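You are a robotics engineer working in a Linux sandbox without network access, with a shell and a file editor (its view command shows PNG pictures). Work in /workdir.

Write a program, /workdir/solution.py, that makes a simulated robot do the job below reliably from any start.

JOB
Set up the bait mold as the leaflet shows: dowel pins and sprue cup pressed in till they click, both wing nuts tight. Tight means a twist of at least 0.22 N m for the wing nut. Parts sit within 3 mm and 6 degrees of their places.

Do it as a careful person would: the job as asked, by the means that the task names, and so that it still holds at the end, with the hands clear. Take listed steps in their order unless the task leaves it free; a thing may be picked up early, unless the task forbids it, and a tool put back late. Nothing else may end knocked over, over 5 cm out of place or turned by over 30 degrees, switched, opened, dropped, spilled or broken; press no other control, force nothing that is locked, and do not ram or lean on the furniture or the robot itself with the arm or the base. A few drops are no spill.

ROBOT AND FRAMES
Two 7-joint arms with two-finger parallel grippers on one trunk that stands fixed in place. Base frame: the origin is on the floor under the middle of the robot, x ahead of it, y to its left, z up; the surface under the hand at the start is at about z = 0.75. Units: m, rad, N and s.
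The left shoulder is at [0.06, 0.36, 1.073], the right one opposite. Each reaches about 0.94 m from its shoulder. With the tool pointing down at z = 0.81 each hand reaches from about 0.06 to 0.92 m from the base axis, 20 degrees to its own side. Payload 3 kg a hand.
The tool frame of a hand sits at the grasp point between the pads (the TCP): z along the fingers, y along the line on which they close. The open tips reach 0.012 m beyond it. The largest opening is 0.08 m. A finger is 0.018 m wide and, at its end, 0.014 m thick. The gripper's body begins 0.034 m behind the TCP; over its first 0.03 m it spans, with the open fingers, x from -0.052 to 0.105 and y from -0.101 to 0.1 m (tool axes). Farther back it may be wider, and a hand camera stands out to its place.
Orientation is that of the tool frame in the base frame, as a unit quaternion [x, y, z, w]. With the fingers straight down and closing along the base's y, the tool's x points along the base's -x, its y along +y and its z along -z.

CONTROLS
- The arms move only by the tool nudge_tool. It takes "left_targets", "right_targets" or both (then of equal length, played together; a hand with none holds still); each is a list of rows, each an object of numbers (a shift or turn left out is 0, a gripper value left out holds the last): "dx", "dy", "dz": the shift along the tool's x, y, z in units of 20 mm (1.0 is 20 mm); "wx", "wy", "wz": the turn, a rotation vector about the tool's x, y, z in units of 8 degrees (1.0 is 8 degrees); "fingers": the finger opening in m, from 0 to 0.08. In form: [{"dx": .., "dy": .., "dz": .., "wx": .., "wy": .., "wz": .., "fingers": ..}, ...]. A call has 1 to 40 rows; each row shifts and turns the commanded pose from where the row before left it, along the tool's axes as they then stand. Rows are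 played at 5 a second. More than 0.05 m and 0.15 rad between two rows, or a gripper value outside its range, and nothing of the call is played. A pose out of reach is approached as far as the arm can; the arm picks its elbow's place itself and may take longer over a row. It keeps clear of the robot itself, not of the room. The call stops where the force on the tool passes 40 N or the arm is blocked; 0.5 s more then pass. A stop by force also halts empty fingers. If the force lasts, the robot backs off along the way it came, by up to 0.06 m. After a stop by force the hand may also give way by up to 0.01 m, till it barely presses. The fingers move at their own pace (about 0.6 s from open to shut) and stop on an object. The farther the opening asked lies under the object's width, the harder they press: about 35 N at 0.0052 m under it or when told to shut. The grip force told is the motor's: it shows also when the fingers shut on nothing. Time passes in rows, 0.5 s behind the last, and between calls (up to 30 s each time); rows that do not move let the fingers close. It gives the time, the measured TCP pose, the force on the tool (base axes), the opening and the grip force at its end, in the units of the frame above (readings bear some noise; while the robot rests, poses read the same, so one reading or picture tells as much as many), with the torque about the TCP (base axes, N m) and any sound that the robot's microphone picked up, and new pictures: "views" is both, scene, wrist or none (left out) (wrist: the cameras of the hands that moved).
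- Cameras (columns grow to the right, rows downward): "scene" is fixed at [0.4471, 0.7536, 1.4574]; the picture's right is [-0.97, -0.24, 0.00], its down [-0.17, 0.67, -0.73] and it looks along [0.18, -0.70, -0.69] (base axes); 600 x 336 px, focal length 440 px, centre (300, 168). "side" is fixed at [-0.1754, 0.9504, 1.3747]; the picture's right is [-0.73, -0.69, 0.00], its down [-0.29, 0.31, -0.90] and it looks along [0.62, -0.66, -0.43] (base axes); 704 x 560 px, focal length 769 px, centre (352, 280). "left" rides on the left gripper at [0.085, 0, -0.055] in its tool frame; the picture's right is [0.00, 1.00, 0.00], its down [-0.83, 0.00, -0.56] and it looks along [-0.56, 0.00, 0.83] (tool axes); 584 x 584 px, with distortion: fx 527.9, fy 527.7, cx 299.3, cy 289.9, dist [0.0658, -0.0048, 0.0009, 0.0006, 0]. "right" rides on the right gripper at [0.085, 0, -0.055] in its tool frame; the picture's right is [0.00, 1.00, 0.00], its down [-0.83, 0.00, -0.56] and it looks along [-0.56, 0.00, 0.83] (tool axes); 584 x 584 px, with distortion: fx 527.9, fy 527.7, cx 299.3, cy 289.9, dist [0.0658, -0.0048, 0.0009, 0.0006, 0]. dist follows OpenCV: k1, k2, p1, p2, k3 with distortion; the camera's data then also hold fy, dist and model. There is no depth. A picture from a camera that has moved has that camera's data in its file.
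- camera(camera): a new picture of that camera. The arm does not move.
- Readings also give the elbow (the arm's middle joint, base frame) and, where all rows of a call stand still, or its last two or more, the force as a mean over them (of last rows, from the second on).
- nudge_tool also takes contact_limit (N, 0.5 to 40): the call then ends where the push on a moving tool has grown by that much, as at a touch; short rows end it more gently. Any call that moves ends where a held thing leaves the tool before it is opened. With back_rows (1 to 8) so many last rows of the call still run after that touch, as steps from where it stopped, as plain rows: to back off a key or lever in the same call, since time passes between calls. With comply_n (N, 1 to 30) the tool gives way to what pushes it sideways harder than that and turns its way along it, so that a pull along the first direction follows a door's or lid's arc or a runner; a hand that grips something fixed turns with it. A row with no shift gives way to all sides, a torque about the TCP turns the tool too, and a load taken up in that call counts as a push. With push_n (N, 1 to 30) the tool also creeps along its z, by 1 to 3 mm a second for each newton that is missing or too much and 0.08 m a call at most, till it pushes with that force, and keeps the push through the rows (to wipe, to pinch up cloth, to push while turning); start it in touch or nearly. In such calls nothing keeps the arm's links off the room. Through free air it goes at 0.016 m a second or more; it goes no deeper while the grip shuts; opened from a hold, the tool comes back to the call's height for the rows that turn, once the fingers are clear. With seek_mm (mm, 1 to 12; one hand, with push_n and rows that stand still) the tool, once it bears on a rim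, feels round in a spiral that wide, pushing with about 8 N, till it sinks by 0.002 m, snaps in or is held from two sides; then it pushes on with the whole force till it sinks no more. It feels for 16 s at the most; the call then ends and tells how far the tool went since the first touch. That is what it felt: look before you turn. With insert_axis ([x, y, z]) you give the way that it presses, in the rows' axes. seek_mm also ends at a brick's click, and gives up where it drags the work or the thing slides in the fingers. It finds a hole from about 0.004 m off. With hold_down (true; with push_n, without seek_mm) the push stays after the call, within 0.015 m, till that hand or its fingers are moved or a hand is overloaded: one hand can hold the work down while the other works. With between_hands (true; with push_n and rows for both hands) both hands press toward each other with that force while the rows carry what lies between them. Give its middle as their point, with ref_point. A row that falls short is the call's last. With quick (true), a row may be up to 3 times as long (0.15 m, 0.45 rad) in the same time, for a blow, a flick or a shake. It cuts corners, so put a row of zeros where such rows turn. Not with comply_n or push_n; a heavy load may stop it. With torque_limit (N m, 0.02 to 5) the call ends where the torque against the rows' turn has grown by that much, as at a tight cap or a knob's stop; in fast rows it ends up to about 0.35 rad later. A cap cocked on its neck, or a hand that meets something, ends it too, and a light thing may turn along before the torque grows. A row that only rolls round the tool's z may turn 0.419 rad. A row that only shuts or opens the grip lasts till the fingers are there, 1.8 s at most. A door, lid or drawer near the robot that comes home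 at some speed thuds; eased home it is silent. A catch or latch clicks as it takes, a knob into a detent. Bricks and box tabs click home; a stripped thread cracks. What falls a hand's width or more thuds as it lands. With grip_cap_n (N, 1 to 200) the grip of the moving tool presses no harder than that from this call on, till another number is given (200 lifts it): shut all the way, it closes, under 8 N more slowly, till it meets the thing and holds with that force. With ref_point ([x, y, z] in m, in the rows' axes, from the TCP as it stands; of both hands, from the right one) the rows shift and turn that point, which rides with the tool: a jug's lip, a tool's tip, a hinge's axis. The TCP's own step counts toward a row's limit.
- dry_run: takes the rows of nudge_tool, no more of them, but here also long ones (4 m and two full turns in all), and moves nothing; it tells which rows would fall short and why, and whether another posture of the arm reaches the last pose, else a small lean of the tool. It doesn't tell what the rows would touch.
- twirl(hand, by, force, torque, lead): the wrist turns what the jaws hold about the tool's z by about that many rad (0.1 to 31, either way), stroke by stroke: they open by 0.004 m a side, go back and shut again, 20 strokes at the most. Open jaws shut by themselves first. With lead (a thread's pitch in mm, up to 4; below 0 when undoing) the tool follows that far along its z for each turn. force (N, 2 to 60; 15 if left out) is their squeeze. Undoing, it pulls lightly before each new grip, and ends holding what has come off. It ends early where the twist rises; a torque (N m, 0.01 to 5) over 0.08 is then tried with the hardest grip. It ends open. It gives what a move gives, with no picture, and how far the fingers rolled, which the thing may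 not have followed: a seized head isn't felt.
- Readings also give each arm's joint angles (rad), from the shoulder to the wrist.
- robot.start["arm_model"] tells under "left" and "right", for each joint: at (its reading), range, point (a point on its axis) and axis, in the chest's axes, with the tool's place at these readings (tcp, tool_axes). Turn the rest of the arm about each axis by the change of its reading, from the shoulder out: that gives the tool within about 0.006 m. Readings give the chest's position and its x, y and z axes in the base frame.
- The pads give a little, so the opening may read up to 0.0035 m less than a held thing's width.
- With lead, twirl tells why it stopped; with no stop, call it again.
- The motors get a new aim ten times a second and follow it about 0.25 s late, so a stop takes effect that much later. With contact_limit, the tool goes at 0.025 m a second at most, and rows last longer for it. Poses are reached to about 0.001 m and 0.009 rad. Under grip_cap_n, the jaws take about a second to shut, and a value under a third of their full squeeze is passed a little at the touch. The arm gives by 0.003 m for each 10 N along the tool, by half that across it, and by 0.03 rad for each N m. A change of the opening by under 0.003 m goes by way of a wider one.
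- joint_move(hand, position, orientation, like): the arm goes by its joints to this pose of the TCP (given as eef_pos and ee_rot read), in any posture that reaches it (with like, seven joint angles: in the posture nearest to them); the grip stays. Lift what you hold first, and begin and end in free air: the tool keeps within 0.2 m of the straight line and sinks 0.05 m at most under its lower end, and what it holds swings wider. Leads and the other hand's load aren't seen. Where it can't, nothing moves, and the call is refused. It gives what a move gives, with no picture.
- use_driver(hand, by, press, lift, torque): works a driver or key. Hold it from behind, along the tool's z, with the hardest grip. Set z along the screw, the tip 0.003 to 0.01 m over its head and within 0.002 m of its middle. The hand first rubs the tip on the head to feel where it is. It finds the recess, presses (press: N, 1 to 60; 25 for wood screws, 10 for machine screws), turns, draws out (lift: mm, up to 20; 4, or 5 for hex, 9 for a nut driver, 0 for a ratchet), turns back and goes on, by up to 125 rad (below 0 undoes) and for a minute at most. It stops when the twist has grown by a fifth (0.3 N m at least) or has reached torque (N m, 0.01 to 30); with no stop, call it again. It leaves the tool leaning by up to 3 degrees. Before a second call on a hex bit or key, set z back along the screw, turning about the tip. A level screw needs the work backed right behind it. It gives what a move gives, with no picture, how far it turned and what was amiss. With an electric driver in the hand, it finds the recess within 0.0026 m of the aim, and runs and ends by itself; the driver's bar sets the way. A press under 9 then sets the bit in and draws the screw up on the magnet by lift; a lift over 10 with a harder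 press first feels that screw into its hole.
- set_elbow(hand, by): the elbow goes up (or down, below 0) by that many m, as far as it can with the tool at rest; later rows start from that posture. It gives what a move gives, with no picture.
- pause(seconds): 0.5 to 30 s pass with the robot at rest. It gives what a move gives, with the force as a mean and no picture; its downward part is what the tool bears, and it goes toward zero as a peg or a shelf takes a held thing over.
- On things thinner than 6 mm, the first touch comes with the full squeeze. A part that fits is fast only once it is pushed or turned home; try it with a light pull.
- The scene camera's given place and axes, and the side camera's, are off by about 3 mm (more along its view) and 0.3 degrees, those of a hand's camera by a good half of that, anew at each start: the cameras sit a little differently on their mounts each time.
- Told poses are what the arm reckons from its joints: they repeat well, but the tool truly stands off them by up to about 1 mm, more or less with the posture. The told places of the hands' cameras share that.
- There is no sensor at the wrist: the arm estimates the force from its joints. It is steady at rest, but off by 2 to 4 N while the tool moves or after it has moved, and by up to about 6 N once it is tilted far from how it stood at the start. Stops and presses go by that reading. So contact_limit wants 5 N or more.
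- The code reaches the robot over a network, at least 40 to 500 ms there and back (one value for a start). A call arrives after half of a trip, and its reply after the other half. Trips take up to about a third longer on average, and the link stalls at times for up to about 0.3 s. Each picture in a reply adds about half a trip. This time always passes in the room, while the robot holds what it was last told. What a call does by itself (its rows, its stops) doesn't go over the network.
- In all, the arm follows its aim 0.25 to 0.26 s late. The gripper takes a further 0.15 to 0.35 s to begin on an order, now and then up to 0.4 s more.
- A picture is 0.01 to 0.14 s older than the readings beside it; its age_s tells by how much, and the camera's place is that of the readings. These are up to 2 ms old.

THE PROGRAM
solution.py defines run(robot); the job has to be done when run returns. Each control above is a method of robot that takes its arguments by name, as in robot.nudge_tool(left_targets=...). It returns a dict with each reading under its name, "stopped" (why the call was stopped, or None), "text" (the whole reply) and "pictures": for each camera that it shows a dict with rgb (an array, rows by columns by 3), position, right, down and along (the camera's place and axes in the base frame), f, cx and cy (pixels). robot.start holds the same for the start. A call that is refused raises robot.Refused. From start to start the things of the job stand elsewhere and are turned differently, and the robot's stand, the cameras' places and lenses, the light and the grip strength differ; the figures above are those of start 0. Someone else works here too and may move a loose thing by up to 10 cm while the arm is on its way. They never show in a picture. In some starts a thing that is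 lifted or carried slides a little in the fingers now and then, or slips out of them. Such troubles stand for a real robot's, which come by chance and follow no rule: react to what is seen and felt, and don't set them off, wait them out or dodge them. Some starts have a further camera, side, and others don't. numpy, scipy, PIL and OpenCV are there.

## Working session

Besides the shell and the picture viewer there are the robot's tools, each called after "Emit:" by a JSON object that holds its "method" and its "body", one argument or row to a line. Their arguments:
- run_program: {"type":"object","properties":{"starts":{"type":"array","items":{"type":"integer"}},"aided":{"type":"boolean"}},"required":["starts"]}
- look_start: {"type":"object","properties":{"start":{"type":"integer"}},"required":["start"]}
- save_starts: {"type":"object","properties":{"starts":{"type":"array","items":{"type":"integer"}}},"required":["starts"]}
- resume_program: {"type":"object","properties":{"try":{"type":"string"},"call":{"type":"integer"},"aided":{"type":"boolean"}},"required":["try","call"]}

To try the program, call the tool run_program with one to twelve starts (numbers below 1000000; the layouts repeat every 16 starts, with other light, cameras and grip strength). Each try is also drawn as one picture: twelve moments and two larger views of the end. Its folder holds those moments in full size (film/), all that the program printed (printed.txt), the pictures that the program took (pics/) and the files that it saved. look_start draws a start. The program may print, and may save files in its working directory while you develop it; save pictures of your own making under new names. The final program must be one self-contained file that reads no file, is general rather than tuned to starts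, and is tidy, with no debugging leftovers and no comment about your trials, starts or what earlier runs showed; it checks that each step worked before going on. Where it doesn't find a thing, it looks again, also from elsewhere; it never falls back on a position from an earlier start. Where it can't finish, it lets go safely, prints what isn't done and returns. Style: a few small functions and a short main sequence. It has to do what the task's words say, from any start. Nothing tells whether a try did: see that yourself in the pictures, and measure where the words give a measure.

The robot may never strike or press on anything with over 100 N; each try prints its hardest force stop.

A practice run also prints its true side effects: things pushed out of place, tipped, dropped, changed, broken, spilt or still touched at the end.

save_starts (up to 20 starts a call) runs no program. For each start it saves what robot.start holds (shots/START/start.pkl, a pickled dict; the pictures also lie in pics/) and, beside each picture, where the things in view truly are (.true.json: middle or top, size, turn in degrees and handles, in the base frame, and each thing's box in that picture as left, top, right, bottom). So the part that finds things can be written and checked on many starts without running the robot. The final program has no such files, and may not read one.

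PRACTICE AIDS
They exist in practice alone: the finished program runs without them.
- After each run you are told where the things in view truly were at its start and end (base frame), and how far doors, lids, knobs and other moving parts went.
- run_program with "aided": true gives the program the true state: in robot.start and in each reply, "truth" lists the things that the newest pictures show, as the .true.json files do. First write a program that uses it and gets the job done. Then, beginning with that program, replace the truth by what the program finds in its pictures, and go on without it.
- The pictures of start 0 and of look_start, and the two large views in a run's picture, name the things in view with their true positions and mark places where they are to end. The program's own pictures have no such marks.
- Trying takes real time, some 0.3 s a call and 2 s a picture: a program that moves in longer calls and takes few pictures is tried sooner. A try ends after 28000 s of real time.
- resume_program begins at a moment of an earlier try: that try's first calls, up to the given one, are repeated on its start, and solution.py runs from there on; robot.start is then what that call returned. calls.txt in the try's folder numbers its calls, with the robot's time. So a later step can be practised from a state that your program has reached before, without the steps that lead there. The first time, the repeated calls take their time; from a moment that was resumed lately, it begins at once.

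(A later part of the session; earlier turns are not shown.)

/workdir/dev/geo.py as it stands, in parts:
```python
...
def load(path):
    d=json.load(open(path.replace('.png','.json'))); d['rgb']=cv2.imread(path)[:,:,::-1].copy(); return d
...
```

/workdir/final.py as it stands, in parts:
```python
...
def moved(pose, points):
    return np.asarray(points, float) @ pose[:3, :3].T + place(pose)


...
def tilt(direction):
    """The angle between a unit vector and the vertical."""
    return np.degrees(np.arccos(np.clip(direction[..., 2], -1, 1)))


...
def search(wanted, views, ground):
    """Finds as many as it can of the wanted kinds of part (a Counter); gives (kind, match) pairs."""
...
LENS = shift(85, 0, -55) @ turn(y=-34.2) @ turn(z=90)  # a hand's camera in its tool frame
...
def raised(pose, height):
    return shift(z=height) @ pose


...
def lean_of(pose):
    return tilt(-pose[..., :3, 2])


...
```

```bash
cd /workdir; cat dev/p1b.py; sed -n 1,400p dev/p1.py | grep -n "NUT\b\|def fingers\|def hand_points" ; python3 dev/ev.py 22_36 66 67 68 70 72 73
```

```text
# ---------------------------------------------------------------- the things

UP, DOWN = (0, 0, 1), (0, 0, -1)


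def hole(x, y, z, radius, facing=UP):
    return circle(x, y, z, radius), facing


def wing(side):
    profile = [(7.7, 3.5), (12.3, 4.6), (18.6, 12), (19.4, 14.5), (18.5, 19), (16.5, 21), (11.5, 20), (6.5, 10.8)]
    return np.array([(side * x, y, z) for x, z in profile for y in (-2, 2)])


def rod(collar, shaft):
    """A core rod along x, with the middle of its handle at the origin."""
    sections = [((7.2, -11), (7.2, 11.3)), ((collar, 20.5), (collar, 24)),
                ((shaft, 11), (shaft, 69 - shaft), (0.7 * shaft, 69 - 0.3 * shaft), (0.2 * shaft, 69))]
    return Shape([moved(turn(y=90), lathe(*section)) for section in sections], spacing=2)


def groove(xs, ys):
    return box(xs, ys, (0,))[[0, 1, 3, 2, 0]], UP


DOWELS, STUDS, SPRUE = ((23, -80), (23, 80)), ((-8, -80), (-8, 80)), (24, 0)
MOLD = Shape([box((-34.8, 34.8), (-94.8, 94.8), (-19, 0))] + [lathe((3.9, 0), (3.9, 26), x=x, y=y) for x, y in STUDS],
             [hole(x, y, 0, 4.9) for x, y in DOWELS] + [groove((26.9, 31.2), (-54, 54))]
             + [(box((-19, 16), (y + side * half,), (0,)), UP)
                for y, half in ((-51, 7.2), (-17, 5.7), (17, 5.7), (51, 7.2)) for side in (-1, 1)], spacing=3)
TOP = Shape([box((-34.8, 34.8), (-94.8, 94.8), (0, 14)), box((-14.5, -1.8), (-24.8, 24.8), (14, 35.3))],
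            [hole(x, y, 14, 4.9) for x, y in DOWELS] + [hole(x, y, 14, 4.4) for x, y in STUDS] + [hole(*SPRUE, 14, 5.9)],
            spacing=3)
PIN = Shape([lathe((3.85, -12.5), (4.85, -11.5), (4.85, 11.5), (3.85, 12.5))])
CUP = Shape([lathe((5.8, 0), (5.8, 10)), lathe((9.8, 10), (11.5, 28))], [hole(0, 0, 28, 3.9)])
NUT = Shape([lathe((8.4, 0), (6.6, 11)), wing(1), wing(-1)], [hole(0, 0, 11, 4), hole(0, 0, 0, 4, DOWN)])
THICK_ROD, THIN_ROD = rod(8.2, 5.3), rod(7, 4)
ROD_HANDLE = Shape(THIN_ROD.solids[:1])
LEAFLET = Shape([np.vstack([box((0, 193), (-210, 210), (0,)), box((193,), (-210, 210), (265,))])], spacing=10)


def blocks(*sizes):
    """Blocks that stand on the work board, each as (x, y, half length, half width, top)."""
    return Shape([box((x - long, x + long), (y - wide, y + wide), (-26, top)) for x, y, long, wide, top in sizes], spacing=10)


# The work board and what is fixed to it, in the frame that the mold has at its place on the board.
TABLE_LEVEL, BOARD_LEVEL = -36.3, -26.3
BOARD = Shape([box((-100, 190), (-310, 310), (TABLE_LEVEL, BOARD_LEVEL))], spacing=10)
PLATE = blocks((3.5, 0, 44, 112, -18.5))
PADS = blocks((-50, -235, 10, 10, -18), (-50, -180, 10, 10, -18), (105, -190, 10, 10, -17),
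              (20, -255, 2.5, 2.5, -20.5), (20, -185, 2.5, 2.5, -20.5))
RACKS = blocks((140, -68, 40, 3, -18), (140, 68, 40, 3, -18), *[(x, 212, 4, 90, -14.3) for x in (-13, 30)],
               *[(x, y, 4, 12.5, -11.3) for x in (-13, 30) for y in (168, 212, 256)])


def fingers(closed, opened):
    """The room that the fingers take up between two openings, in the tool frame."""
    finger = np.vstack([box((-9, 9), (closed / 2, opened / 2 + 14), (12,)),
                        box((-11, 11), (closed / 2, opened / 2 + 27), (-34,))])
    return Shape([finger, finger * [1, -1, 1]], spacing=50)


# The gripper's body, its camera and the wrist, with some room to spare.
WRIST = Shape([box((-34, 34), (-107, 107), (-110, -30)), box((-56, 0), (-33, 33), (-90, -45)),
               box((0, 117), (-33, 33), (-92, -48)), lathe((62, -96), (62, -290))], spacing=50)


@functools.cache
def hand_points(closed, opened):
    fine = WRIST.skin(6)
    return np.vstack([fingers(closed, opened).skin(3.5), fine[fine[:, 2] > -60], WRIST.skin(13)])
```

View /workdir/v/a.png

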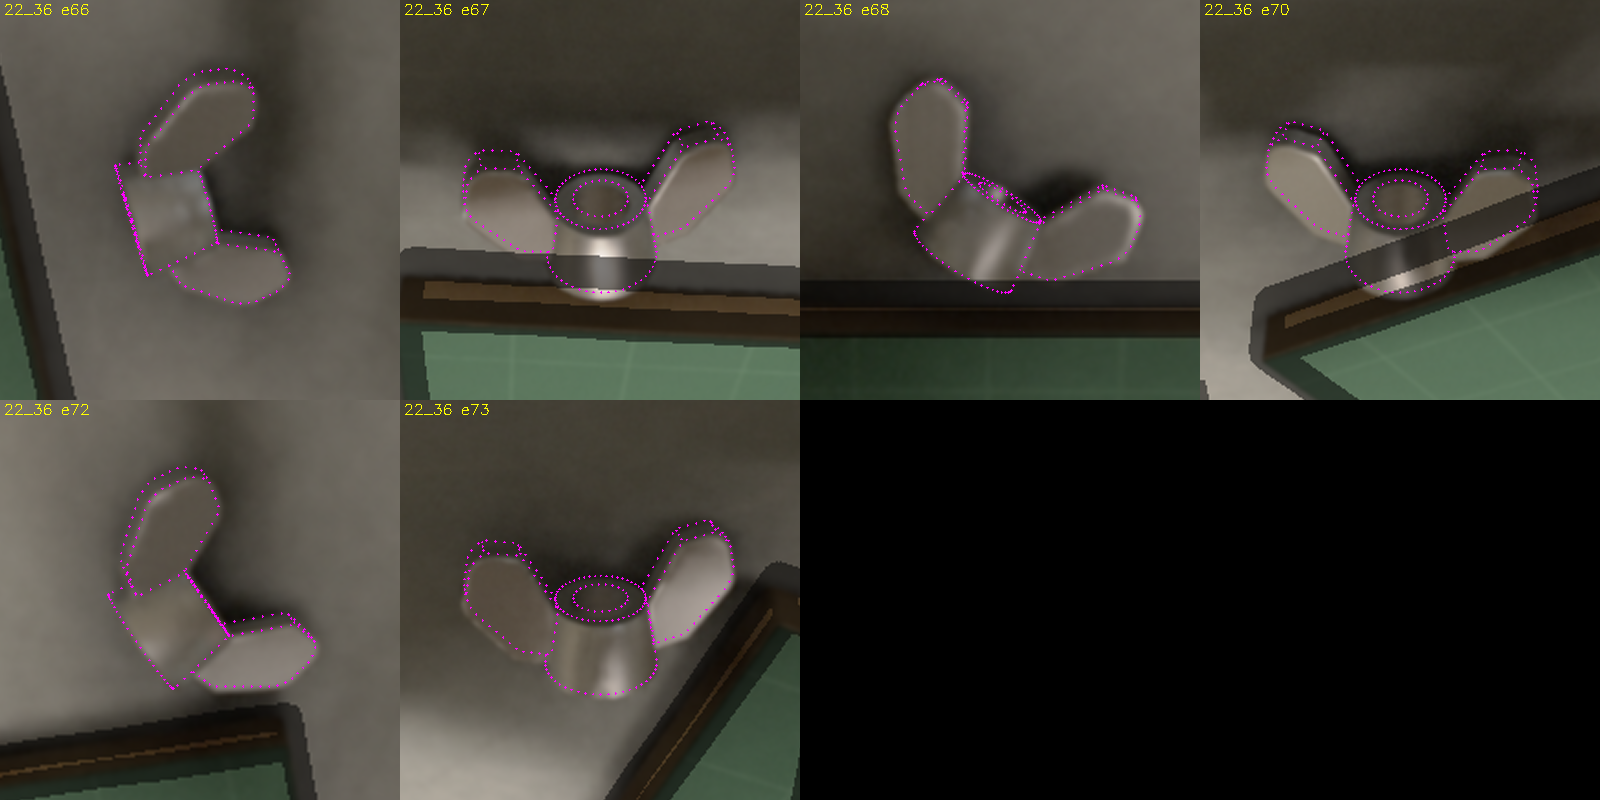

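```bash
cd /workdir; cat dev/p2b.py
```

```text
# ---------------------------------------------------------------- the parts and their seats

def headings(step, span, *rests):
    return [turn(z=heading) @ rest for rest in rests or [np.eye(4)] for heading in range(0, span, step)]


# pose: the tool's, in the part's frame; gap: between the fingers; cost: how much less it is liked
Grip = collections.namedtuple("Grip", "pose gap cost")


def grips(point, spins, gap, depth, cost=0, corners=False):
    """Ways to pinch a part at a point: with the pads' middle, that far beyond the TCP, or with their corners."""
    pads = [(0, depth, 0)] + [(x, 9.8, 6) for x in (-6.8, 6.8) if corners]
    return [Grip(shift(*point) @ turn(z=spin) @ turn(y=pitch) @ shift(-x, 0, -z), gap, cost + extra)
            for spin in spins for pitch in range(0, 360, 5) for x, z, extra in pads]


class Kind:
    """A sort of part: how it can lie, be searched for, be held, and be turned in its seat."""

    def __init__(self, name, shape, rests, holds, spins, topples=1, step=2.5, slack=(4, 4, 0.3, 0.7, 0.7, 10), colour=None):
        self.name, self.shape, self.rests, self.holds, self.spins = name, shape, rests, holds, spins
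        self.topples = topples  # the lean from which it no longer stands up by itself
        self.step, self.slack, self.colour = step, slack, colour
        self.skin = shape.skin(2 * step)


ALL_ROUND = range(0, 360, 15)
END_OVER_END = [np.eye(4), turn(x=180)]
LYING_NUT = [turn(x=98) @ turn(z=11), turn(x=98) @ turn(z=-11), turn(x=116), turn(x=137), turn(x=65)]
DOWEL_PIN = Kind("dowel pin", PIN, [np.eye(4)] + headings(15, 180, turn(x=90)),
                 [grip for z in (8, -8) for grip in grips((0, 0, z), ALL_ROUND, 8.5, 7.5, corners=True)],
                 headings(15, 360, *END_OVER_END), topples=13)
WING_NUT = Kind("wing nut", NUT, headings(15, 180) + headings(20, 360, *LYING_NUT),
                [grip for off in (0, -11, 11) for grip in grips((0, 0, 7), (2.5 * off, 180 + 2.5 * off), 14.3, 8, abs(off) / 3)
                 + grips((0, 0, 12), (90 + off, 270 + off), 38, 4.5, 2 + abs(off) / 3, corners=True)],
                headings(15, 360), topples=36)
SPRUE_CUP = Kind("sprue cup", CUP, END_OVER_END + headings(20, 360, turn(x=85)),
                 grips((0, 0, 22), ALL_ROUND, 21.7, 5, corners=True), headings(15, 360), topples=15)
ROD_GRIPS = grips((-2.5, 0, 0), (180,), 13.6, 6.5) + grips((-2.5, 0, 0), (0,), 13.6, 6.5, 15)
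LYING_ROD = headings(5, 360, np.eye(4), turn(y=4))
RED_ROD = Kind("thick core rod", THICK_ROD, LYING_ROD, ROD_GRIPS, [np.eye(4)], colour=0)
BLUE_ROD = Kind("thin core rod", THIN_ROD, LYING_ROD, ROD_GRIPS, [np.eye(4)], colour=2)
MOLD_TOP = Kind("mold top", TOP, headings(6, 360),
                grips((-8, 0, 26), (90, 270), 13.9, 3) + grips((-8, 0, 26), (0, 180), 51.8, 3, 6), [np.eye(4)],
                step=6, slack=(6, 6, 3, 4, 4, 5))

Part = collections.namedtuple("Part", "kind pose")

# spot: of the part's origin in the mold's frame, once it is home
# loose: how much higher it is let go; entry: how much higher than that it begins to go in
Seat = collections.namedtuple("Seat", "name kind spot loose entry")
SEATS = [Seat("right dowel pin", DOWEL_PIN, (*DOWELS[0], -0.5), 5, 8),
         Seat("left dowel pin", DOWEL_PIN, (*DOWELS[1], -0.5), 5, 8),
         Seat("right thin core rod", BLUE_ROD, (-48.7, -17, 0), 0, 7),
         Seat("left thin core rod", BLUE_ROD, (-48.7, 17, 0), 0, 7),
         Seat("right thick core rod", RED_ROD, (-48.7, -51, 0), 0, 8),
         Seat("left thick core rod", RED_ROD, (-48.7, 51, 0), 0, 8),
         Seat("mold top", MOLD_TOP, (0, 0, 0), 0, 26),
         Seat("right wing nut", WING_NUT, (*STUDS[0], 14), 7.5, 4.5),
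         Seat("left wing nut", WING_NUT, (*STUDS[1], 14), 7.5, 4.5),
         Seat("sprue cup", SPRUE_CUP, (*SPRUE, 4), 3, 7)]


# ---------------------------------------------------------------- finding things

def tint(rgb, channel):
    """How much one colour channel stands out from the other two."""
    rest = np.delete(rgb, channel, -1).max(-1)
    return (rgb[..., channel] - rest) / (rgb[..., channel] + rest + 30)


def best(matches):
    return max(matches, key=lambda match: match.merit)


def board_in(views):
    """Roughly where the green work board lies, as the pose of the mold on it."""
    spots = np.moveaxis(np.mgrid[250:1150:5, -750:750:5, 760:761], 0, -1)[:, :, 0]
    green = sum(tint(view.sample(view.rgb, view.project(spots)), 1) > 0.06 for view in views) > 0
    crowd = cv2.GaussianBlur(cv2.blur(green * 1.0, (124, 58), borderType=cv2.BORDER_CONSTANT), (0, 0), 4)
    return shift(*spots[np.unravel_index(crowd.argmax(), crowd.shape)] + [-45, 0, 26.3])


def mold_in(views, near, shape=MOLD):
    """The best match of the mold, or of its top on it, within a hand's length of a pose."""
    ground = Relief(near, shape.corners[:, 2].min())
    found = [scan(shape, headings(4, 180), place(near)[:2] + tile + square_grid(40, 5), views, ground, 3.5)[0]
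             for tile in square_grid(80, 80)]
    return best(fit(shape, pose @ flip, views, (10, 10, 3, 0.5, 0.5, 4), (12, 6, 4, 2.5))
                for _, pose in sorted(found, key=lambda each: -each[0])[:4] for flip in headings(180, 360))


def leaflet_in(views, board):
    """The best match of the leaflet that stands behind the work board."""
    turns = [turn(z=heading) for heading in range(-30, 31, 3)]
    found = [scan(LEAFLET, turns, moved(board, (x, y, 0))[:2] + square_grid(40, 8), views, Relief(board), 5)[0]
             for x in (240, 320) for y in range(-240, 241, 80)]
    return fit(LEAFLET, max(found, key=lambda each: each[0])[1], views, (20, 20, 1, 0.2, 0.2, 5), (12, 8, 5, 3), sway=1)


def clues(colour, views, ground):
    """The spots where the pictures show a colour, or edges that run in several directions."""
    spots = ground.spots()
    points = np.dstack([spots, ground.heights + (13 if colour is None else 7)])
    total, seen = np.zeros((2, *ground.CELLS))
    for view in views:
        if colour is None:
            strength = norm(view.edges, axis=2, keepdims=True)
            signs = np.dstack([strength, view.edges]) * strength ** 2
        else:
            signs = np.dstack([tint(view.rgb, colour) > 0.28, 0 * view.edges]).astype(np.float32)
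        signs = view.sample(cv2.GaussianBlur(signs * view.clear[..., None], (0, 0), 1.5), view.project(points))
        signs = cv2.GaussianBlur(signs, (0, 0), 3)
        total += signs[..., 0] - norm(signs[..., 1:], axis=2)
        seen += cv2.GaussianBlur(view.shows(points) * 1.0, (0, 0), 3)
    mean = total / (seen + 0.5)
    peaks = (mean == cv2.dilate(mean, np.ones((9, 9)))) & (mean > 0.012) & (spots[..., 0] > ground.front)
    return spots[peaks][np.argsort(-mean[peaks])[:36]]


def views_of(spot, views, ground):
    around = np.insert(spot + square_grid(15, 5), 2, ground.at(spot) + 9, 1)
    return [view for view in views if view.shows(around).mean() > 0.2]


def refine(kind, pose, views, slack=None, unseen=0.07):
    reach = 1.6 * kind.step * max(view.zoom(place(pose)) for view in views)
    return fit(kind.shape, pose, views, slack or kind.slack, (reach, 5, 4, 3, 2, 2), sway=0.5, unseen=unseen)


def examine(kind, spot, views, ground, tries=3):
    """The best match of a kind of part that rests near a spot."""
    found = scan(kind.shape, kind.rests, spot + square_grid(7 * kind.step, kind.step), views, ground, 0.4 * kind.step)
    return best(refine(kind, pose, views) for _, pose in found[:tries])


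def clearly_better(match, rival):
    return rival if rival.merit > 1.3 * max(match.merit, 0) + 20 else match


def second_thoughts(kind, match, earlier, views, ground):
    """The match, or a better one: the part points the other way, leans on something or is as it was earlier."""
    spot, starts = place(match.pose), [earlier]
    if kind is MOLD_TOP:
        match = best([match, refine(kind, match.pose @ turn(z=180), views)])
    elif np.ptp(ground.at(moved(match.pose, kind.skin)[:, None, :2] + square_grid(4, 4))) > 2:
        turned = shift(*-spot) @ match.pose
        leans = [turn(*lean) @ turn(z=heading) @ turned for lean in square_grid(24, 12) for heading in (-12, 0, 12)]
        starts += [pose for _, pose in scan(kind.shape, leans, spot[:2] + square_grid(7.5, 1.5), views, ground, 1)[:5]]
    return clearly_better(match, best(refine(kind, pose, views, (4, 4, 1.5, 3, 3, 10)) for pose in starts))


def search(wanted, views, ground):
    """Finds as many as it can of the wanted kinds of part (a Counter); gives (kind, match) pairs."""
    found = []
    for kinds in ((RED_ROD,), (BLUE_ROD,), (MOLD_TOP,), (WING_NUT, SPRUE_CUP, DOWEL_PIN)):
        if not any(wanted[kind] for kind in kinds):
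            continue
        spots = [(spot, views_of(spot, views, ground)) for spot in clues(kinds[0].colour, views, ground)]
        guesses = [(kind, examine(kind, spot, near, ground)) for spot, near in spots if near for kind in kinds]
        for kind, guess in sorted(guesses, key=lambda each: -each[1].merit):
            near = views_of(place(guess.pose)[:2], views, ground)
            if guess.merit < 10 or not near or sum(kind is other for other, _ in found) >= wanted[kind]:
                continue
            if refine(kind, guess.pose, near).merit > 0.5 * guess.merit:
                found.append((kind, guess))
                views = [view.without(view.cover(kind.shape, guess.pose, int(kind.step) + 2)) for view in views]
    return found
```

```bash
cd /workdir; grep -h -A8 "choose wing nut -> [rl].* t[0-9][0-9]* y" runs/01[6-9]*/log.txt runs/02*/log.txt | grep -E "choose|refine|pick_up|TROUBLE|contact" | grep -B1 -A4 "refine.* t\(9[0-9]\|1[0-9][0-9]\|[5-8][0-9]\) y" | cut -c1-170 | head -120
```

```text
 857.3 c373  choose wing nut -> right gap 38 open 47 pick lean 34 head 158; put lean 34 head 158 goal [696.5 -55.5 769.1] t116 y68 
 864.1 c374  refine e93 m193/0.47 [841.9 -52.1 759. ] t116 y69 d[-1.5  0.5  0.   0.   0.   4.5] vs ng nut [ 0.7  0.5 -1.6] t116
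 870.7 c380      r {'contact_limit': 6} z768.4 F [0.4, 0.3, 0.5] Tz 0.11 gap 0.0469  
 873.1 c381      r {'contact_limit': 6} z764.7 F [-0.2, -0.1, -0.4] Tz 0.04 gap 0.0469  stopped in row 8 (right hand): the force on the tool changed by as muc
 876.8 c384  pick_up gap 38.4 
 882.8 c386      r {'contact_limit': 5} z775.9 F [0.3, -0.6, 0.4] Tz 0.19 gap 0.0384  stopped in row 15 (right hand): the force on the tool changed by as mu
--
 915.5 c393  choose wing nut -> left gap 38 open 47 pick lean 4 head 158; put lean 22 head -120 goal [716.5 284.5 766.4] t98 y150 
 922.8 c394  refine e96 m185/0.45 [697.3 -55.4 769.1] t116 y70 d[ 1.3 -0.5  0.   0.   0.1  1.4] vs ng nut [ 1.2  0.4 -1.4] t116
 928.0 c398      l {'contact_limit': 6} z778.4 F [-0.5, 0.2, 1.7] Tz 0.08 gap 0.0473  
 930.7 c399      l {'contact_limit': 6} z772.9 F [-2.0, 0.7, 1.6] Tz 0.0 gap 0.0473  stopped in row 9 (left hand): the force on the tool changed by as much
 933.9 c402  pick_up gap 38.2 
 941.1 c404      l {'contact_limit': 5} z777.1 F [-0.6, 0.8, 3.0] Tz -0.01 gap 0.0382  stopped in row 13 (left hand): the force on the tool changed by as muc
--
 953.4 c410  choose wing nut -> left gap 38 open 56 pick lean 28 head -121; put lean 50 head -129 goal [696.5 -55.5 760.9] t20 y150 
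 958.2 c411  refine e99 m299/0.51 [718.9 284.3 766.5] t98 y150 d[ 0.2  0.2  0.   0.1  0.  -1.8] vs ng nut [ 0.9  0.4 -2. ] t98
 963.6 c415      l {'contact_limit': 6} z782.0 F [-0.8, 1.9, 0.2] Tz 0.19 gap 0.0563  
 965.2 c416      l {'contact_limit': 6} z778.0 F [-1.6, 0.7, 1.3] Tz 0.13 gap 0.0563  
 969.4 c419  TROUBLE the fingers did not close on the wing nut
 979.2 c421  choose wing nut -> None 
 979.2 c423  choose wing nut -> left gap 38 open 56 pick lean 28 head -174; put lean 50 head -141 goal [696.5 -55.5 760.9] t20 y120 
 985.0 c424  refine e102 m321/0.56 [717.4 281.6 766.4] t98 y97 d[ 0.3  0.5  0.   0.   0.  -0.1] vs ng nut [ 1.8  0.6 -2. ] t98
 992.6 c431      l {'contact_limit': 6} z780.8 F [-1.3, 0.8, 0.5] Tz 0.1 gap 0.0561  
 994.0 c432      l {'contact_limit': 6} z778.5 F [-2.0, 1.7, 0.6] Tz 0.11 gap 0.0561  
 998.6 c435  TROUBLE the fingers did not close on the wing nut
1009.5 c437  choose wing nut -> None 
1009.5 c439  choose wing nut -> left gap 38 open 56 pick lean 48 head 58; put lean 31 head -84 goal [732.5 214.5 760.9] t20 y15 
1016.8 c440  refine e105 m289/0.58 [714.1 280.6 766.4] t98 y147 d[ 0.1 -0.2 -0.  -0.1  0.  -3.4] vs ng nut [ 1.6 -0.5 -2.1] t98
1025.2 c448      l {'contact_limit': 6} z780.9 F [-2.7, 0.6, 0.1] Tz 0.13 gap 0.0559  
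1026.6 c449      l {'contact_limit': 6} z777.1 F [-2.0, 1.3, 1.4] Tz 0.26 gap 0.0559  
1029.5 c451  pick_up gap 38.1 
1038.9 c453      l {'contact_limit': 5} z780.9 F [-1.6, 0.7, 0.1] Tz 0.08 gap 0.0381  stopped in row 15 (left hand): the force on the tool changed by as muc
--
 786.4 c313  choose wing nut -> left gap 38 open 47 pick lean 29 head 16; put lean 43 head -157 goal [765.8  84.1 763.3] t28 y105 
 792.2 c314  refine e86 m171/0.46 [575.2 -49.4 757.7] t99 y-73 d[-0.6 -0.3  0.  -0.   0.2 -0.4] vs ng nut [-0.8 -0.2 -1. ] t98
 800.8 c322      l {'contact_limit': 6} z771.3 F [-0.7, -1.3, 1.3] Tz 0.13 gap 0.0476  
 803.6 c323      l {'contact_limit': 6} z765.3 F [-2.1, -0.7, 0.8] Tz 0.05 gap 0.0476  stopped in row 10 (left hand): the force on the tool changed by as muc
 807.7 c326  pick_up gap 37.8 
 818.1 c328      l {'contact_limit': 5} z778.6 F [-0.6, -1.3, 1.2] Tz 0.2 gap 0.0378  stopped in row 16 (left hand): the force on the tool changed by as muc
--
 987.8 c327  choose wing nut -> right gap 38 open 56 pick lean 28 head 88; put lean 48 head -37 goal [631.9 -13.5 762.8] t23 y-135 
 993.0 c328  refine e90 m172/0.42 [ 540.1 -226.2  757.9] t98 y0 d[-0.3 -0.3  0.  -0.  -0.1 -0.1] vs ng nut [-0.1 -0.6 -0.6] t98
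1002.5 c336      r {'contact_limit': 6} z772.2 F [0.2, -1.2, -0.1] Tz 0.2 gap 0.0561  
1005.5 c337      r {'contact_limit': 6} z765.4 F [-0.4, -0.8, 1.2] Tz 0.15 gap 0.0561  stopped in row 10 (right hand): the force on the tool changed by as mu
1011.5 c341  TROUBLE the fingers did not close on the wing nut
1333.5 c390  choose wing nut -> right gap 38 open 56 pick lean 13 head 91; put lean 27 head -150 goal [629.9 214.5 767.9] t98 y120 
1366.0 c391  refine e94 m175/0.62 [ 559.6 -216.8  767.9] t138 y1 d[ 0.1 -1.2  0.  -0.  -0.  -0.2] vs ng nut [-0.3 -1.8  1.1] t137
1369.9 c393      r {'contact_limit': 6} z770.4 F [-0.9, -0.9, 0.4] Tz 0.12 gap 0.0559  
1372.6 c394      r {'contact_limit': 6} z764.3 F [0.0, -0.8, 1.5] Tz 0.06 gap 0.0559  stopped in row 10 (right hand): the force on the tool changed by as mu
1376.4 c397  pick_up gap 38.1 
1385.6 c399      r {'contact_limit': 5} z779.0 F [-0.1, 0.0, 0.5] Tz 0.14 gap 0.0381  stopped in row 16 (right hand): the force on the tool changed by as mu
--
1404.8 c406  choose wing nut -> left gap 38 open 47 pick lean 33 head -149; put lean 50 head 51 goal [617.9 242.5 761.8] t15 y-30 
1410.9 c407  refine e97 m309/0.51 [632.1 214.2 767.9] t98 y121 d[-0.2 -0.2  0.  -0.   0.  -2.8] vs ng nut [-0.1  1.7 -0.6] t98
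1420.5 c415      l {'contact_limit': 6} z781.7 F [-1.1, -2.3, -1.2] Tz 0.22 gap 0.0473  
1423.3 c416      l {'contact_limit': 6} z775.3 F [-2.3, -2.1, -0.3] Tz 0.27 gap 0.0473  stopped in row 10 (left hand): the force on the tool changed by as muc
1427.3 c419  TROUBLE the wing nut slipped out of the fingers
1470.7 c428  choose wing nut -> left gap 38 open 56 pick lean 28 head -142; put lean 50 head -159 goal [477.9 248.5 762.5] t20 y120 
1476.7 c429  refine e100 m296/0.51 [626.4 207.  767.8] t98 y128 d[-0.3 -0.1  0.  -0.1  0.   5.2] vs ng nut [ 0.5  1.5 -0.7] t98
1486.2 c437      l {'contact_limit': 6} z782.0 F [-1.4, -1.6, -0.3] Tz 0.26 gap 0.0561  
1489.1 c438      l {'contact_limit': 6} z775.1 F [-3.1, -1.5, 0.7] Tz 0.33 gap 0.0561  stopped in row 10 (left hand): the force on the tool changed by as muc
1493.4 c441  pick_up gap 37.6 
1501.4 c443      l {'contact_limit': 5} z777.2 F [-1.3, -1.0, 0.9] Tz 0.44 gap 0.0376  stopped in row 14 (left hand): the force on the tool changed by as muc
--
 746.7 c326  choose wing nut -> left gap 38 open 56 pick lean 49 head -164; put lean 28 head -96 goal [766.3  83.9 762.2] t23 y-15 
 754.1 c327  refine e73 m267/0.54 [575.4 -48.5 757.4] t99 y-72 d[-0.5  0.3 -0.  -0.  -0.2 -3.8] vs ng nut [-0.5  0.6 -1.3] t98
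 762.6 c335      l {'contact_limit': 6} z771.4 F [-1.5, -0.9, 0.3] Tz -0.01 gap 0.0566  
 765.5 c336      l {'contact_limit': 6} z764.5 F [-2.5, -0.1, 0.3] Tz 0.04 gap 0.0566  stopped in row 10 (left hand): the force on the tool changed by as muc
 769.5 c339  pick_up gap 38.0 
 778.6 c341      l {'contact_limit': 5} z778.8 F [-1.2, 0.7, 0.1] Tz 0.36 gap 0.038  stopped in row 17 (left hand): the force on the tool changed by as muc
--
 694.2 c319  choose wing nut -> right gap 38 open 56 pick lean 13 head 5; put lean 51 head -81 goal [ 779.6 -212.   764. ] t35 y-165 
 700.8 c320  refine e67 m224/0.48 [ 570.3 -377.2  757.6] t98 y-86 d[-0.4 -0.2  0.   0.   0.1 -2.9] vs ng nut [ 1.   0.8 -0.8] t98
 704.3 c322      r {'contact_limit': 6} z768.6 F [-1.0, 0.5, 0.0] Tz 0.12 gap 0.0562  
 706.6 c323      r {'contact_limit': 6} z764.4 F [-0.7, -0.2, -0.4] Tz 0.03 gap 0.0562  stopped in row 8 (right hand): the force on the tool changed by as muc
 712.0 c327  TROUBLE the fingers did not close on the wing nut
 719.1 c329  choose wing nut -> None 
 719.1 c331  choose wing nut -> right gap 38 open 44 pick lean 13 head -31; put lean 51 head -84 goal [ 779.6 -212.   764. ] t35 y180 
 726.1 c332  refine e70 m238/0.54 [ 576.6 -373.8  757.7] t98 y-120 d[-0.7 -0.4  0.1 -0.   0.1 -0.5] vs ng nut [ 0.8  0.6 -0.8] t98
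 734.1 c339      r {'contact_limit': 6} z768.1 F [-1.2, -0.4, 0.6] Tz 0.0 gap 0.0441  
 736.4 c340      r {'contact_limit': 6} z764.4 F [-0.7, -0.7, -0.3] Tz 0.01 gap 0.0441  stopped in row 8 (right hand): the force on the tool changed by as muc
 741.3 c344  TROUBLE the fingers did not close on the wing nut
 767.9 c351  choose wing nut -> right gap 38 open 44 pick lean 0 head 24; put lean 0 head 114 goal [ 779.6 -212.   767.8] t100 y22 
 801.7 c352  refine e73 m214/0.45 [ 607.4 -428.6  757.8] t100 y-67 d[-0.3 -0.1  0.   0.1  0.1  4.5] vs ng nut [ 1.   0.1 -0.9] t98
 808.8 c358      r {'contact_limit': 6} z769.8 F [-0.8, 0.6, -0.5] Tz -0.08 gap 0.0443  
 811.7 c359      r {'contact_limit': 6} z762.8 F [-0.1, 0.0, -0.1] Tz -0.07 gap 0.0443  stopped in row 11 (right hand): the force on the tool changed by as mu
 815.5 c362  pick_up gap 37.4 
 823.0 c364      r {'contact_limit': 5} z773.7 F [-0.8, -0.5, -0.6] Tz -0.12 gap 0.0374  stopped in row 14 (right hand): the force on the tool changed by as mu
--
 834.9 c370  choose wing nut -> right gap 38 open 56 pick lean 43 head -70; put lean 28 head 69 goal [ 745.6 -254.   763.1] t28 y150 
 843.4 c371  refine e76 m328/0.63 [ 784.2 -211.   767.7] t98 y21 d[ 0.3 -0.8  0.   0.1 -0.   3.3] vs ng nut [ 0.6  0.2 -0.9] t98
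 849.6 c376      r {'contact_limit': 6} z782.4 F [0.2, 0.5, 0.0] Tz 0.05 gap 0.0564  
 852.5 c377      r {'contact_limit': 6} z776.0 F [0.3, -0.4, -0.1] Tz 0.05 gap 0.0564  stopped in row 11 (right hand): the force on the tool changed by as mu
 856.5 c380  pick_up gap 38.0 
 865.6 c382      r {'contact_limit': 5} z780.5 F [-0.1, -0.7, -0.6] Tz 0.02 gap 0.038  stopped in row 14 (right hand): the force on the tool changed by as mu
```

```bash
cd /workdir; cat dev/x_nut.py; for f in runs/019*/log.txt runs/020*/log.txt; do echo $f; grep -E "XP|EXP|trial|aim" $f | cut -c1-200 | head -30; done; cat runs/019*/printed.txt | head -40
```

```text
def _run(robot):
    bench = Bench(robot); bench.explore()
    part = max((p for p in bench.loose if p.kind is WING_NUT), key=lambda p: tilt(p.pose[:3, 2]))
    trials = [(14.5, 200, 0), (12.5, 200, 0), (12.5, 200, 11), (14.5, 10, 0), (14.5, 10, 11), (11, 200, 0), (11, 200, 11), (14.5, 200, 11), (16.5, 200, 0)]
    for z, cap, off in trials:
        part = inspect(bench, part)
        if not part: part = find(bench, WING_NUT, place(bench.lost if bench.lost is not None else last))
        last = part.pose
        t = tilt(part.pose[:3, 2])
        if not 90 < t < 105: say('tilt', t); break
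        opts = []
        for grip in [g for o in ({0: (0,), 11: (11, -11)}[off]) for g in grips((0, 0, z), (90 + o, 270 + o), 38, 2.5, corners=True)]:
            pose = part.pose @ grip.pose
            rel = inv(pose) @ part.pose
            if pose[2, 0] < -0.3 and abs(lean_of(pose) - 28) < 2.6 and pose[:3, 2] @ part.pose[:3, 2] < 0 and abs(pose[2, 1]) < (0.3 if off == 0 else 0.1) and depth_in(bench.ground(part), fingers(38, 50).corners, pose) < 0:
                for arm in bench.arms: opts.append((float(arm.strain(pose)), arm, grip))
        if not opts: say('no grip', z, off); continue
        _, arm, grip = min(opts, key=lambda o: o[0])
        plan = Plan(arm, part, grip, 50, None, None)
        try:
            part = approach(bench, plan); target = part.pose @ grip.pose
            lower_around(bench, arm, part, target)
            miss = place(inv(arm.pose) @ target)
            arm.play([{"fingers": 0.042}], views='wrist'); n1 = G['pic']
            arm.play([{"fingers": 0}], grip_cap_n=cap, views='wrist'); g1 = arm.gap
            arm.play([{}] * 3); g2 = arm.gap; at = arm.aim
            arm.go(raised(at, 30), step=10); g3 = arm.gap
            if g3 > 30:
                load = inv(target) @ part.pose; arm.load = Part(WING_NUT, shift(*miss) @ load)
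                arm.go(raised(at, 32), views='wrist', rest=2); measure_load(bench, arm, arm.view()); arm.load = None
                arm.go(raised(at, 1), step=10)
            print('z', z, 'cap', cap, 'off', off, 'lean %.0f' % lean_of(target), 'miss', miss, 'gaps %.1f %.1f %.1f' % (g1, g2, g3), 'pic', n1)
            arm.play([{"fingers": 0.05}], grip_cap_n=200); arm.go(raised(at, 45))
        except Trouble as e: print(z, cap, off, e)
runs/019_start4/log.txt
runs/019_start5/log.txt
runs/020_start4/log.txt
runs/020_start5/log.txt
z 14.5 cap 200 off 11 lean 28 miss [-1.8 -0.1 -2.1] gaps 38.0 38.0 38.0
z 16.5 cap 200 off 11 lean 28 miss [-1.4 -0.3 -1.7] gaps 0.0 0.0 0.0
14.5 200 11 the fingers met something above the wing nut
16.5 200 11 the fingers met something above the wing nut
clock 377.6 calls 103 pics 56
z 14.5 cap 200 off 11 lean 28 miss [-1.3 -0.1 -2.1] gaps 0.0 0.0 0.0
clock 212.9 calls 50 pics 36
```

```bash
cd /workdir; cat dev/p1.py | sed -n 1,200p; cat dev/plan.py; cat dev/off.py
```

```text
"""Sets up the bait mold: dowel pins, core rods, top, wing nuts, sprue cup.

Things are found by matching the edges of their shapes to the hand cameras' pictures.
Lengths are in mm and angles in degrees; a pose is a 4 x 4 matrix in the base frame.
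"""
import collections
import copy
import functools
import itertools

import cv2
import numpy as np
from numpy.linalg import inv, norm
from scipy.spatial import ConvexHull
from scipy.spatial.transform import Rotation


class Trouble(Exception):
    """A step did not work."""


# ---------------------------------------------------------------- geometry

def shift(x=0.0, y=0.0, z=0.0):
    pose = np.eye(4)
    pose[:3, 3] = x, y, z
    return pose


def turn(x=0.0, y=0.0, z=0.0):
    """The pose that turns by the rotation vector (x, y, z)."""
    pose = np.eye(4)
    pose[:3, :3] = cv2.Rodrigues(np.radians([x, y, z]))[0]
    return pose


def place(pose):
    return pose[..., :3, 3]


def rotation_vector(pose):
    return Rotation.from_matrix(pose[:3, :3]).as_rotvec(degrees=True)


def moved(pose, points):
    return np.asarray(points, float) @ pose[:3, :3].T + place(pose)


def stepped(pose, step):
    """The pose shifted by step[:3] and turned about its own origin by step[3:], in base axes."""
    return shift(*(place(pose) + step[:3])) @ turn(*step[3:]) @ shift(*-place(pose)) @ pose


def step_between(first, second):
    return np.r_[place(second) - place(first), rotation_vector(second @ inv(first))]


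def tilt(direction):
    """The angle between a unit vector and the vertical."""
    return np.degrees(np.arccos(np.clip(direction[..., 2], -1, 1)))


def box(xs, ys, zs):
    return np.array(list(itertools.product(xs, ys, zs)), float)


def circle(x, y, z, radius, sides=24):
    angles = np.linspace(0, 2 * np.pi, sides + 1)
    return np.c_[x + radius * np.cos(angles), y + radius * np.sin(angles), z + 0 * angles]


def lathe(*profile, x=0, y=0):
    """The corners of a body turned about z from (radius, height) pairs."""
    return np.vstack([circle(x, y, z, radius)[1:] for radius, z in profile])


def crossing(planes, origins, directions):
    """Where rays enter and leave a convex solid, in lengths of their directions."""
    outside = origins @ planes[:, :3].T + planes[:, 3]
    rate = directions @ planes[:, :3].T
    along = -outside / np.where(abs(rate) < 1e-9, 1e-9, rate)
    entering = rate <= -1e-9
    return np.where(entering, along, -np.inf).max(-1), np.where(entering, np.inf, along).min(-1)


class Shape:
    """A body of convex solids. Marks are lines on its faces, as (corners, face normal)."""

    def __init__(self, solids, marks=(), spacing=1.5):
        self.solids = solids
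        self.corners = np.vstack(solids)
        hulls = [ConvexHull(solid) for solid in solids]
        self.planes = [np.unique(hull.equations.round(5), axis=0) for hull in hulls]
        edges = [(a, b, up, up, True) for line, up in marks for a, b in zip(line, line[1:])]
        for hull in hulls:
            normals = hull.equations[:, :3]
            for (face, corner), other in np.ndenumerate(hull.neighbors):
                bend = normals[face] @ normals[other]
                if face < other and bend < 0.9999:
                    ends = hull.points[np.delete(hull.simplices[face], corner)]
                    edges.append((*ends, normals[face], normals[other], bend < 0.8))
        samples = []
        for a, b, first, second, sharp in edges:
            run = np.subtract(b, a)
            count = int(norm(run) / spacing) + 1
            samples += [[*(a + run * (i + 0.5) / count), *run / count, *first, *second, sharp]
                        for i in range(count)]
        self.points, self.runs, self.first, self.second, sharp = np.hsplit(np.array(samples), [3, 6, 9, 12])
        self.sharp = sharp[:, 0] > 0

    def skin(self, spacing):
        """Points all over the surface."""
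        points = []
        for solid in self.solids:
            for corners in solid[ConvexHull(solid).simplices]:
                sides = norm(np.roll(corners, 1, 0) - np.roll(corners, 2, 0), axis=1)
                a, b, c = corners[np.argsort(-sides)]
                for share in np.linspace(0, 1, int(norm(a - c) / spacing) + 2):
                    ends = np.array([a, b]) * (1 - share) + c * share
                    points.append(np.linspace(*ends, int(norm(ends[1] - ends[0]) / spacing) + 2))
        return np.unique(np.vstack(points).round(1), axis=0)

    def outline(self, eye):
        """The pieces of edge that show from a point: their middles and their runs."""
        sight = self.points - eye
        first, second = (sight * self.first).sum(1) < 0, (sight * self.second).sum(1) < 0
        shown = np.flatnonzero((first != second) | (self.sharp & first))
        for planes in self.planes if len(self.planes) > 1 else ():
            enter, leave = crossing(planes + [0, 0, 0, 0.05], eye, sight[shown])
            shown = shown[enter >= np.minimum(leave, 1)]
        return self.points[shown], self.runs[shown]


import pickle,sys,time,types
exec(open('/workdir/final.py').read())
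np.set_printoptions(suppress=True,linewidth=200,precision=1)
KINDS={k.name:k for k in (DOWEL_PIN,WING_NUT,SPRUE_CUP,RED_ROD,BLUE_ROD,MOLD_TOP)}
def fake(s):
    L=pickle.load(open(f'/workdir/dev/lay{s}.pkl','rb')); st=pickle.load(open(f'/workdir/shots/{s}/start.pkl','rb'))
    b=Bench.__new__(Bench); b.arms=[]
    for n in ('right','left'):
        a=Arm.__new__(Arm); a.name=n; a.side=1 if n=='left' else -1
        a.shoulder=1000*(st["chest position"]+np.transpose(st["chest axes"])@st["arm_model"][n]["point"][1]); a.could_go=lambda *k:True; b.arms.append(a)
    b.use=lambda arm:setattr(b,'working',arm); b.working=None
    b.mold=L['mold']; b.board=b.mold.copy(); b.leaflet=[(LEAFLET,L['leaf'])]; b.seated={}; b.done=set()
    b.loose=[Part(KINDS[n],p) for n,p in L['parts']]; return b
def told(b,r): 
    pick,put=r.part.pose@r.grip.pose,r.goal@r.grip.pose
    return '%s g%.0f o%.0f L%.0f/%.0f s%.0f/%.0f'%(r.arm.name[0],r.grip.gap,r.opening,lean_of(pick),lean_of(put),r.arm.stretch(pick),r.arm.stretch(put))
if __name__=='__main__' and sys.argv[0].endswith('plan.py'):
  for s in map(int,sys.argv[1:]):
    b=fake(s); out=[]
    for seat in SEATS:
        part=min((p for p in b.loose if p.kind is seat.kind),key=lambda p:norm(place(p.pose)-moved(b.mold,seat.spot)))
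        n=seat.name.split()[-1]
        for _ in range(4):
            try: r=plan_for(b,part,seat,0)
            except Trouble: out.append(n+' NONE'); r=None; break
            o=in_the_way(b,r)
            if o:
                r=plan_to_set_down(b,o,b.ground(o),0); out.append(n+' CLEAR %s '%o.kind.name+(told(b,r)+str(moved(inv(b.mold),place(r.goal))) if r else 'NONE'))
                if not r: break
                b.forget(o); b.loose.append(Part(o.kind,r.goal))
            elif r.seat: break
            else:
                res=lean_from_seated(seat.kind,r.goal); out.append('%s t%.0f STAGE %s res%.0f %s'%(n,tilt(part.pose[:3,2]),told(b,r),res,moved(inv(b.mold),place(r.goal))))
                b.forget(part); p=r.goal if res>40 else shift(*r.goal[:2,3],b.mold[2,3]-26.3-seat.kind.skin[:,2].min())
                part=Part(part.kind,p); b.loose.append(part)
        if r is None: pass
        elif lean_of(part.pose@r.grip.pose)>12 or lean_of(r.goal@r.grip.pose)>12 or r.grip.cost>3: out.append(n+' '+told(b,r))
        b.forget(part); b.seated[seat]=shift(*seat.spot)
    print(s,'; '.join(out),flush=True)
import pickle,glob,sys,time,types
for p in ('p1','p1b','p2','p2b','p3'): exec(open(f'/workdir/dev/{p}.py').read())
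np.set_printoptions(suppress=True,linewidth=200,precision=2)
def data(s):
    f=sorted(glob.glob(f'/workdir/runs/01[123]_start{s}/data.pkl'))[-1]; d=pickle.load(open(f,'rb'))
    d['arms']={n:types.SimpleNamespace(mount=np.eye(4),name=n,sag=0) for n in('left','right')}
    T={}
    for e in d['log']:
        v=e['view']=View(e['picture'],d['arms'][e['arm']]); v.clear&=1-v.cover(fingers(e['gap'],e['gap']),e['pose'],6)
        for t in e['truth']: T[(t['name'],tuple(t.get('centre',())))]=t
    d['truth']=list(T.values())
    d['mold']=shift(*(np.array([t for t in T.values() if t['name']=='bait mold'][0]['centre'])*1000-[3.5,0,0]))
    return d
def views(d,tag=None,arm=None): return [e['view'] for e in d['log'] if (tag is None or e['tag'] in tag) and arm in(None,e['arm'])]
def calib(d,verbose=False,tags=('find','cal')):
    out={}
    for n,a in d['arms'].items():
        a.mount=np.eye(4)
        m=fit(MOLD,d['mold'],views(d,'find',n),[10,10,5,1,1,3],(16,6,4)).pose
        r=fit(MOLD,m,views(d,tags,n),[10,10,5,.3,.3,3],(24,12,6,4,2.5,2,2),sway=.25,calibrate=a); m=out[n]=r.pose
        if verbose: print(n,'mold',step_between(d['mold'],m),'mount',step_between(np.eye(4),a.mount),r.share)
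    d['fit']=out; return out
def crop(v,centre,half,size=300,things=(),g=.6,field=False):
    c=v.project(np.array(centre,float)); r=half*v.focal[0]/((np.array(centre)-place(v.pose))@v.pose[:3,2]); k=size/2/r
    M=np.array([[k,0,size/2-k*c[0]],[0,k,size/2-k*c[1]]])
    src=255*(v.rgb/255)**g if not field else np.dstack([255*norm(v.edges,axis=2)]*3)
    im=cv2.warpAffine((src*(.5+.5*v.clear[...,None])).astype(np.float32),M,(size,size),flags=cv2.INTER_CUBIC).clip(0,255).astype(np.uint8)
    for sh,pose in things:
        for u in v.outline(sh,pose,2000)[1]@M[:,:2].T+M[:,2]: cv2.circle(im,tuple(np.round(u*8).astype(int)),6,(255,0,255),-1,shift=3)
    return im
def sheet(ims,cols,name='v/a.png'):
    ims=list(ims); ims+=[ims[0]*0]*(-len(ims)%cols)
    cv2.imwrite('/workdir/'+name,np.vstack([np.hstack(ims[i:i+cols]) for i in range(0,len(ims),cols)])[:,:,::-1])
def ready(s):
    d=data(s); calib(d,tags=('find','cal','survey')); return d
def ortho(d,z,xs,ys,res,V=None):
    m=d['fit']['right']; Y,X=np.meshgrid(np.arange(*ys,res),np.arange(*xs,res)); P=moved(m,np.dstack([X,Y,0*X+z]))
    V=V or views(d,('find','survey')); best=np.full(X.shape,1e9); im=np.zeros(X.shape+(3,),np.uint8)
    for v in V:
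        dist=norm(P-place(v.pose),axis=2)+1e9*~v.shows(P); k=dist<best; best[k]=dist[k]; im[k]=v.sample(v.rgb,v.project(P))[k]
    return im
import os; os.path.exists('/workdir/v/a.png') and os.remove('/workdir/v/a.png')
```

```bash
cd /workdir; cat dev/ev.py; cat > /tmp/g.py <<'EOF'
import pickle,glob,json,re,sys
exec(open('/workdir/final.py').read())
np.set_printoptions(suppress=True,linewidth=200,precision=1)
for run in sorted(glob.glob('/workdir/runs/01[6-9]*')+glob.glob('/workdir/runs/02*')):
    try: EV=pickle.load(open(run+'/ev.pkl','rb')); L=open(run+'/log.txt').read().split('\n')
    except Exception: continue
    for i,l in enumerate(L):
        m=re.search(r'refine e(\d+) ',l)
        if not m: continue
        e=EV[int(m[1])]
        if e['shape']!='NUT' or tilt(e['pose'][:3,2])<45: continue
        n,arm=e['views'][0][:2]
        f=glob.glob(f'{run}/pics/{n:03d}_{arm}.json')
        if not f: print('nopic',run,n); continue
        j=json.load(open(f[0])); cam=np.eye(4); cam[:3,0]=j['right']; cam[:3,1]=j['down']; cam[:3,2]=j['along']; cam[:3,3]=np.array(j['position'])*1000
        tool=raised(cam@inv(LENS),-45)
        res=[x for x in L[i+1:i+8] if 'pick_up' in x or 'TROUBLE' in x][:2]
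        zs=[re.search(r' z(\d+\.\d)',x)[1] for x in L[i+1:i+3] if ' z' in x]
        if zs: tool[2,3]=float(zs[-1])+(0.7 if 'stopped' in L[i+2] else 0)
        P=inv(tool)@e['start']
        print(run[-11:],'e'+m[1],'t%.0f lean %.0f'%(tilt(e['pose'][:3,2]),lean_of(tool)),'toolx up %.2f'%tool[2,0],'nut z in tool',P[:3,2].round(2).tolist(),'tips(12)',moved(P,[(19.4,0,12),(-19.4,0,12)]).round(1).tolist(),'|',res[0][12:50] if res else '')
EOF
python3 /tmp/g.py
```

```text
import pickle,glob,sys,time,types,json,os
exec(open('/workdir/final.py').read())
np.set_printoptions(suppress=True,linewidth=200,precision=2)
src=open('/workdir/dev/off.py').read(); exec(src[src.index('def crop'):src.index('def ready')])
os.path.exists('/workdir/v/a.png') and os.remove('/workdir/v/a.png')
def rundir(r): return '/workdir/runs/%03d_start%s'%(int(r.split('_')[0]),r.split('_')[1])
def pic(r,n,name):
    f=sorted(x for x in glob.glob(rundir(r)+'/pics/*.png') if not os.path.basename(x).startswith('000'))[n-1]
    p=json.load(open(f[:-4]+'.json')); p['rgb']=cv2.imread(f)[:,:,::-1]; return p
def event(r,i):
    e=dict(pickle.load(open(rundir(r)+'/ev.pkl','rb'))[i]); V=[]
    for n,name,mount,clear,*sag in e['views']:
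        v=View(pic(r,n,name),types.SimpleNamespace(mount=mount,name=name,sag=(sag+[0])[0])); v.clear=np.unpackbits(clear)[:584*584].reshape(584,584); V.append(v)
    e['V']=V; e['S']=globals()[e['shape']]; e['tool']=V[-1].told@inv(LENS); return e
def shown(e,v=None,size=400,pose=None,half=None,g=.6):
    pose=e['pose'] if pose is None else pose; S=e['S']; c=moved(pose,(S.corners.min(0)+S.corners.max(0))/2)
    return crop(v or e['V'][-1],c,half or np.ptp(S.corners,axis=0).max()*.75,size,[(S,pose)],g)
if __name__=='__main__' and len(sys.argv)>2 and sys.argv[0].endswith('ev.py'):
    ims=[]
    for a in sys.argv[1:]:
        if '_' in a: r=a; continue
        e=event(r,int(a.rstrip('aw')))
        for v in (e['V'] if 'a' in a else e['V'][-1:]):
            if 'w' in a:
                im=(255*(v.rgb/255)**.6*(.5+.5*v.clear[...,None])).astype(np.uint8)
                for u in v.outline(e['S'],e['pose'],2000)[1]: cv2.circle(im,tuple(np.clip(np.round(u),-9,999).astype(int)),1,(255,0,255),-1)
                im=cv2.resize(im,(400,400),interpolation=cv2.INTER_AREA)
            else: im=shown(e,v)
            cv2.putText(im,r+' e'+a,(3,14),0,.5,(255,255,0)); ims.append(im)
    sheet(ims,min(4,len(ims)))
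nopic /workdir/runs/017_start8 85
/017_start8 e96 t116 lean 6 toolx up 0.10 nut z in tool [-0.88, -0.31, 0.36] tips(12) [[-32.6, 9.7, 5.9], [-18.7, -26.4, 9.0]] |  pick_up gap 38.2 
nopic /workdir/runs/017_start8 91
/017_start8 e102 t98 lean 10 toolx up 0.18 nut z in tool [-0.09, 0.99, 0.12] tips(12) [[-102.9, 101.5, -0.8], [-138.8, 99.9, -15.3]] |  TROUBLE the fingers did not close on 
nopic /workdir/runs/017_start8 97
nopic /workdir/runs/018_start1 80
/018_start5 e90 t98 lean 15 toolx up 0.26 nut z in tool [-0.01, -0.99, 0.15] tips(12) [[-25.5, -313.5, 7.7], [13.3, -313.4, 10.1]] |  TROUBLE the fingers did not close on 
/018_start5 e94 t138 lean 15 toolx up 0.26 nut z in tool [0.17, -0.55, 0.82] tips(12) [[19.5, -297.9, 11.0], [50.4, -276.1, 19.5]] |  pick_up gap 38.1 
/018_start5 e97 t98 lean 15 toolx up 0.26 nut z in tool [-0.36, 0.93, 0.05] tips(12) [[-237.1, 11.4, -58.3], [-273.3, -2.6, -60.4]] |  TROUBLE the wing nut slipped out of t
/018_start5 e100 t98 lean 10 toolx up 0.17 nut z in tool [-0.9, -0.44, -0.01] tips(12) [[61.6, -174.9, 16.3], [77.8, -208.6, 26.7]] |  pick_up gap 37.6 
nopic /workdir/runs/019_start4 32
/019_start4 e22 t98 lean 10 toolx up 0.17 nut z in tool [0.94, -0.09, 0.31] tips(12) [[3.8, -19.9, 7.1], [5.1, 18.1, 14.7]] | 
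nopic /workdir/runs/019_start4 53
nopic /workdir/runs/019_start4 56
/019_start5 e18 t98 lean 10 toolx up 0.17 nut z in tool [0.07, -0.98, 0.16] tips(12) [[-26.5, -13.0, 9.6], [12.2, -10.4, 8.4]] | 
nopic /workdir/runs/020_start4 24
/020_start4 e16 t98 lean 10 toolx up 0.17 nut z in tool [0.95, 0.07, 0.3] tips(12) [[3.8, -23.2, 13.0], [3.4, 14.9, 5.6]] | 
nopic /workdir/runs/020_start4 40
nopic /workdir/runs/020_start4 46
nopic /workdir/runs/020_start5 24
/020_start5 e16 t98 lean 10 toolx up 0.17 nut z in tool [0.07, -0.98, 0.16] tips(12) [[-26.3, -12.7, 9.3], [12.4, -10.1, 8.0]] | 
nopic /workdir/runs/020_start5 40
nopic /workdir/runs/020_start5 46
nopic /workdir/runs/022_start33 70
nopic /workdir/runs/022_start36 65
nopic /workdir/runs/022_start36 68
nopic /workdir/runs/022_start36 74
nopic /workdir/runs/022_start36 77
```

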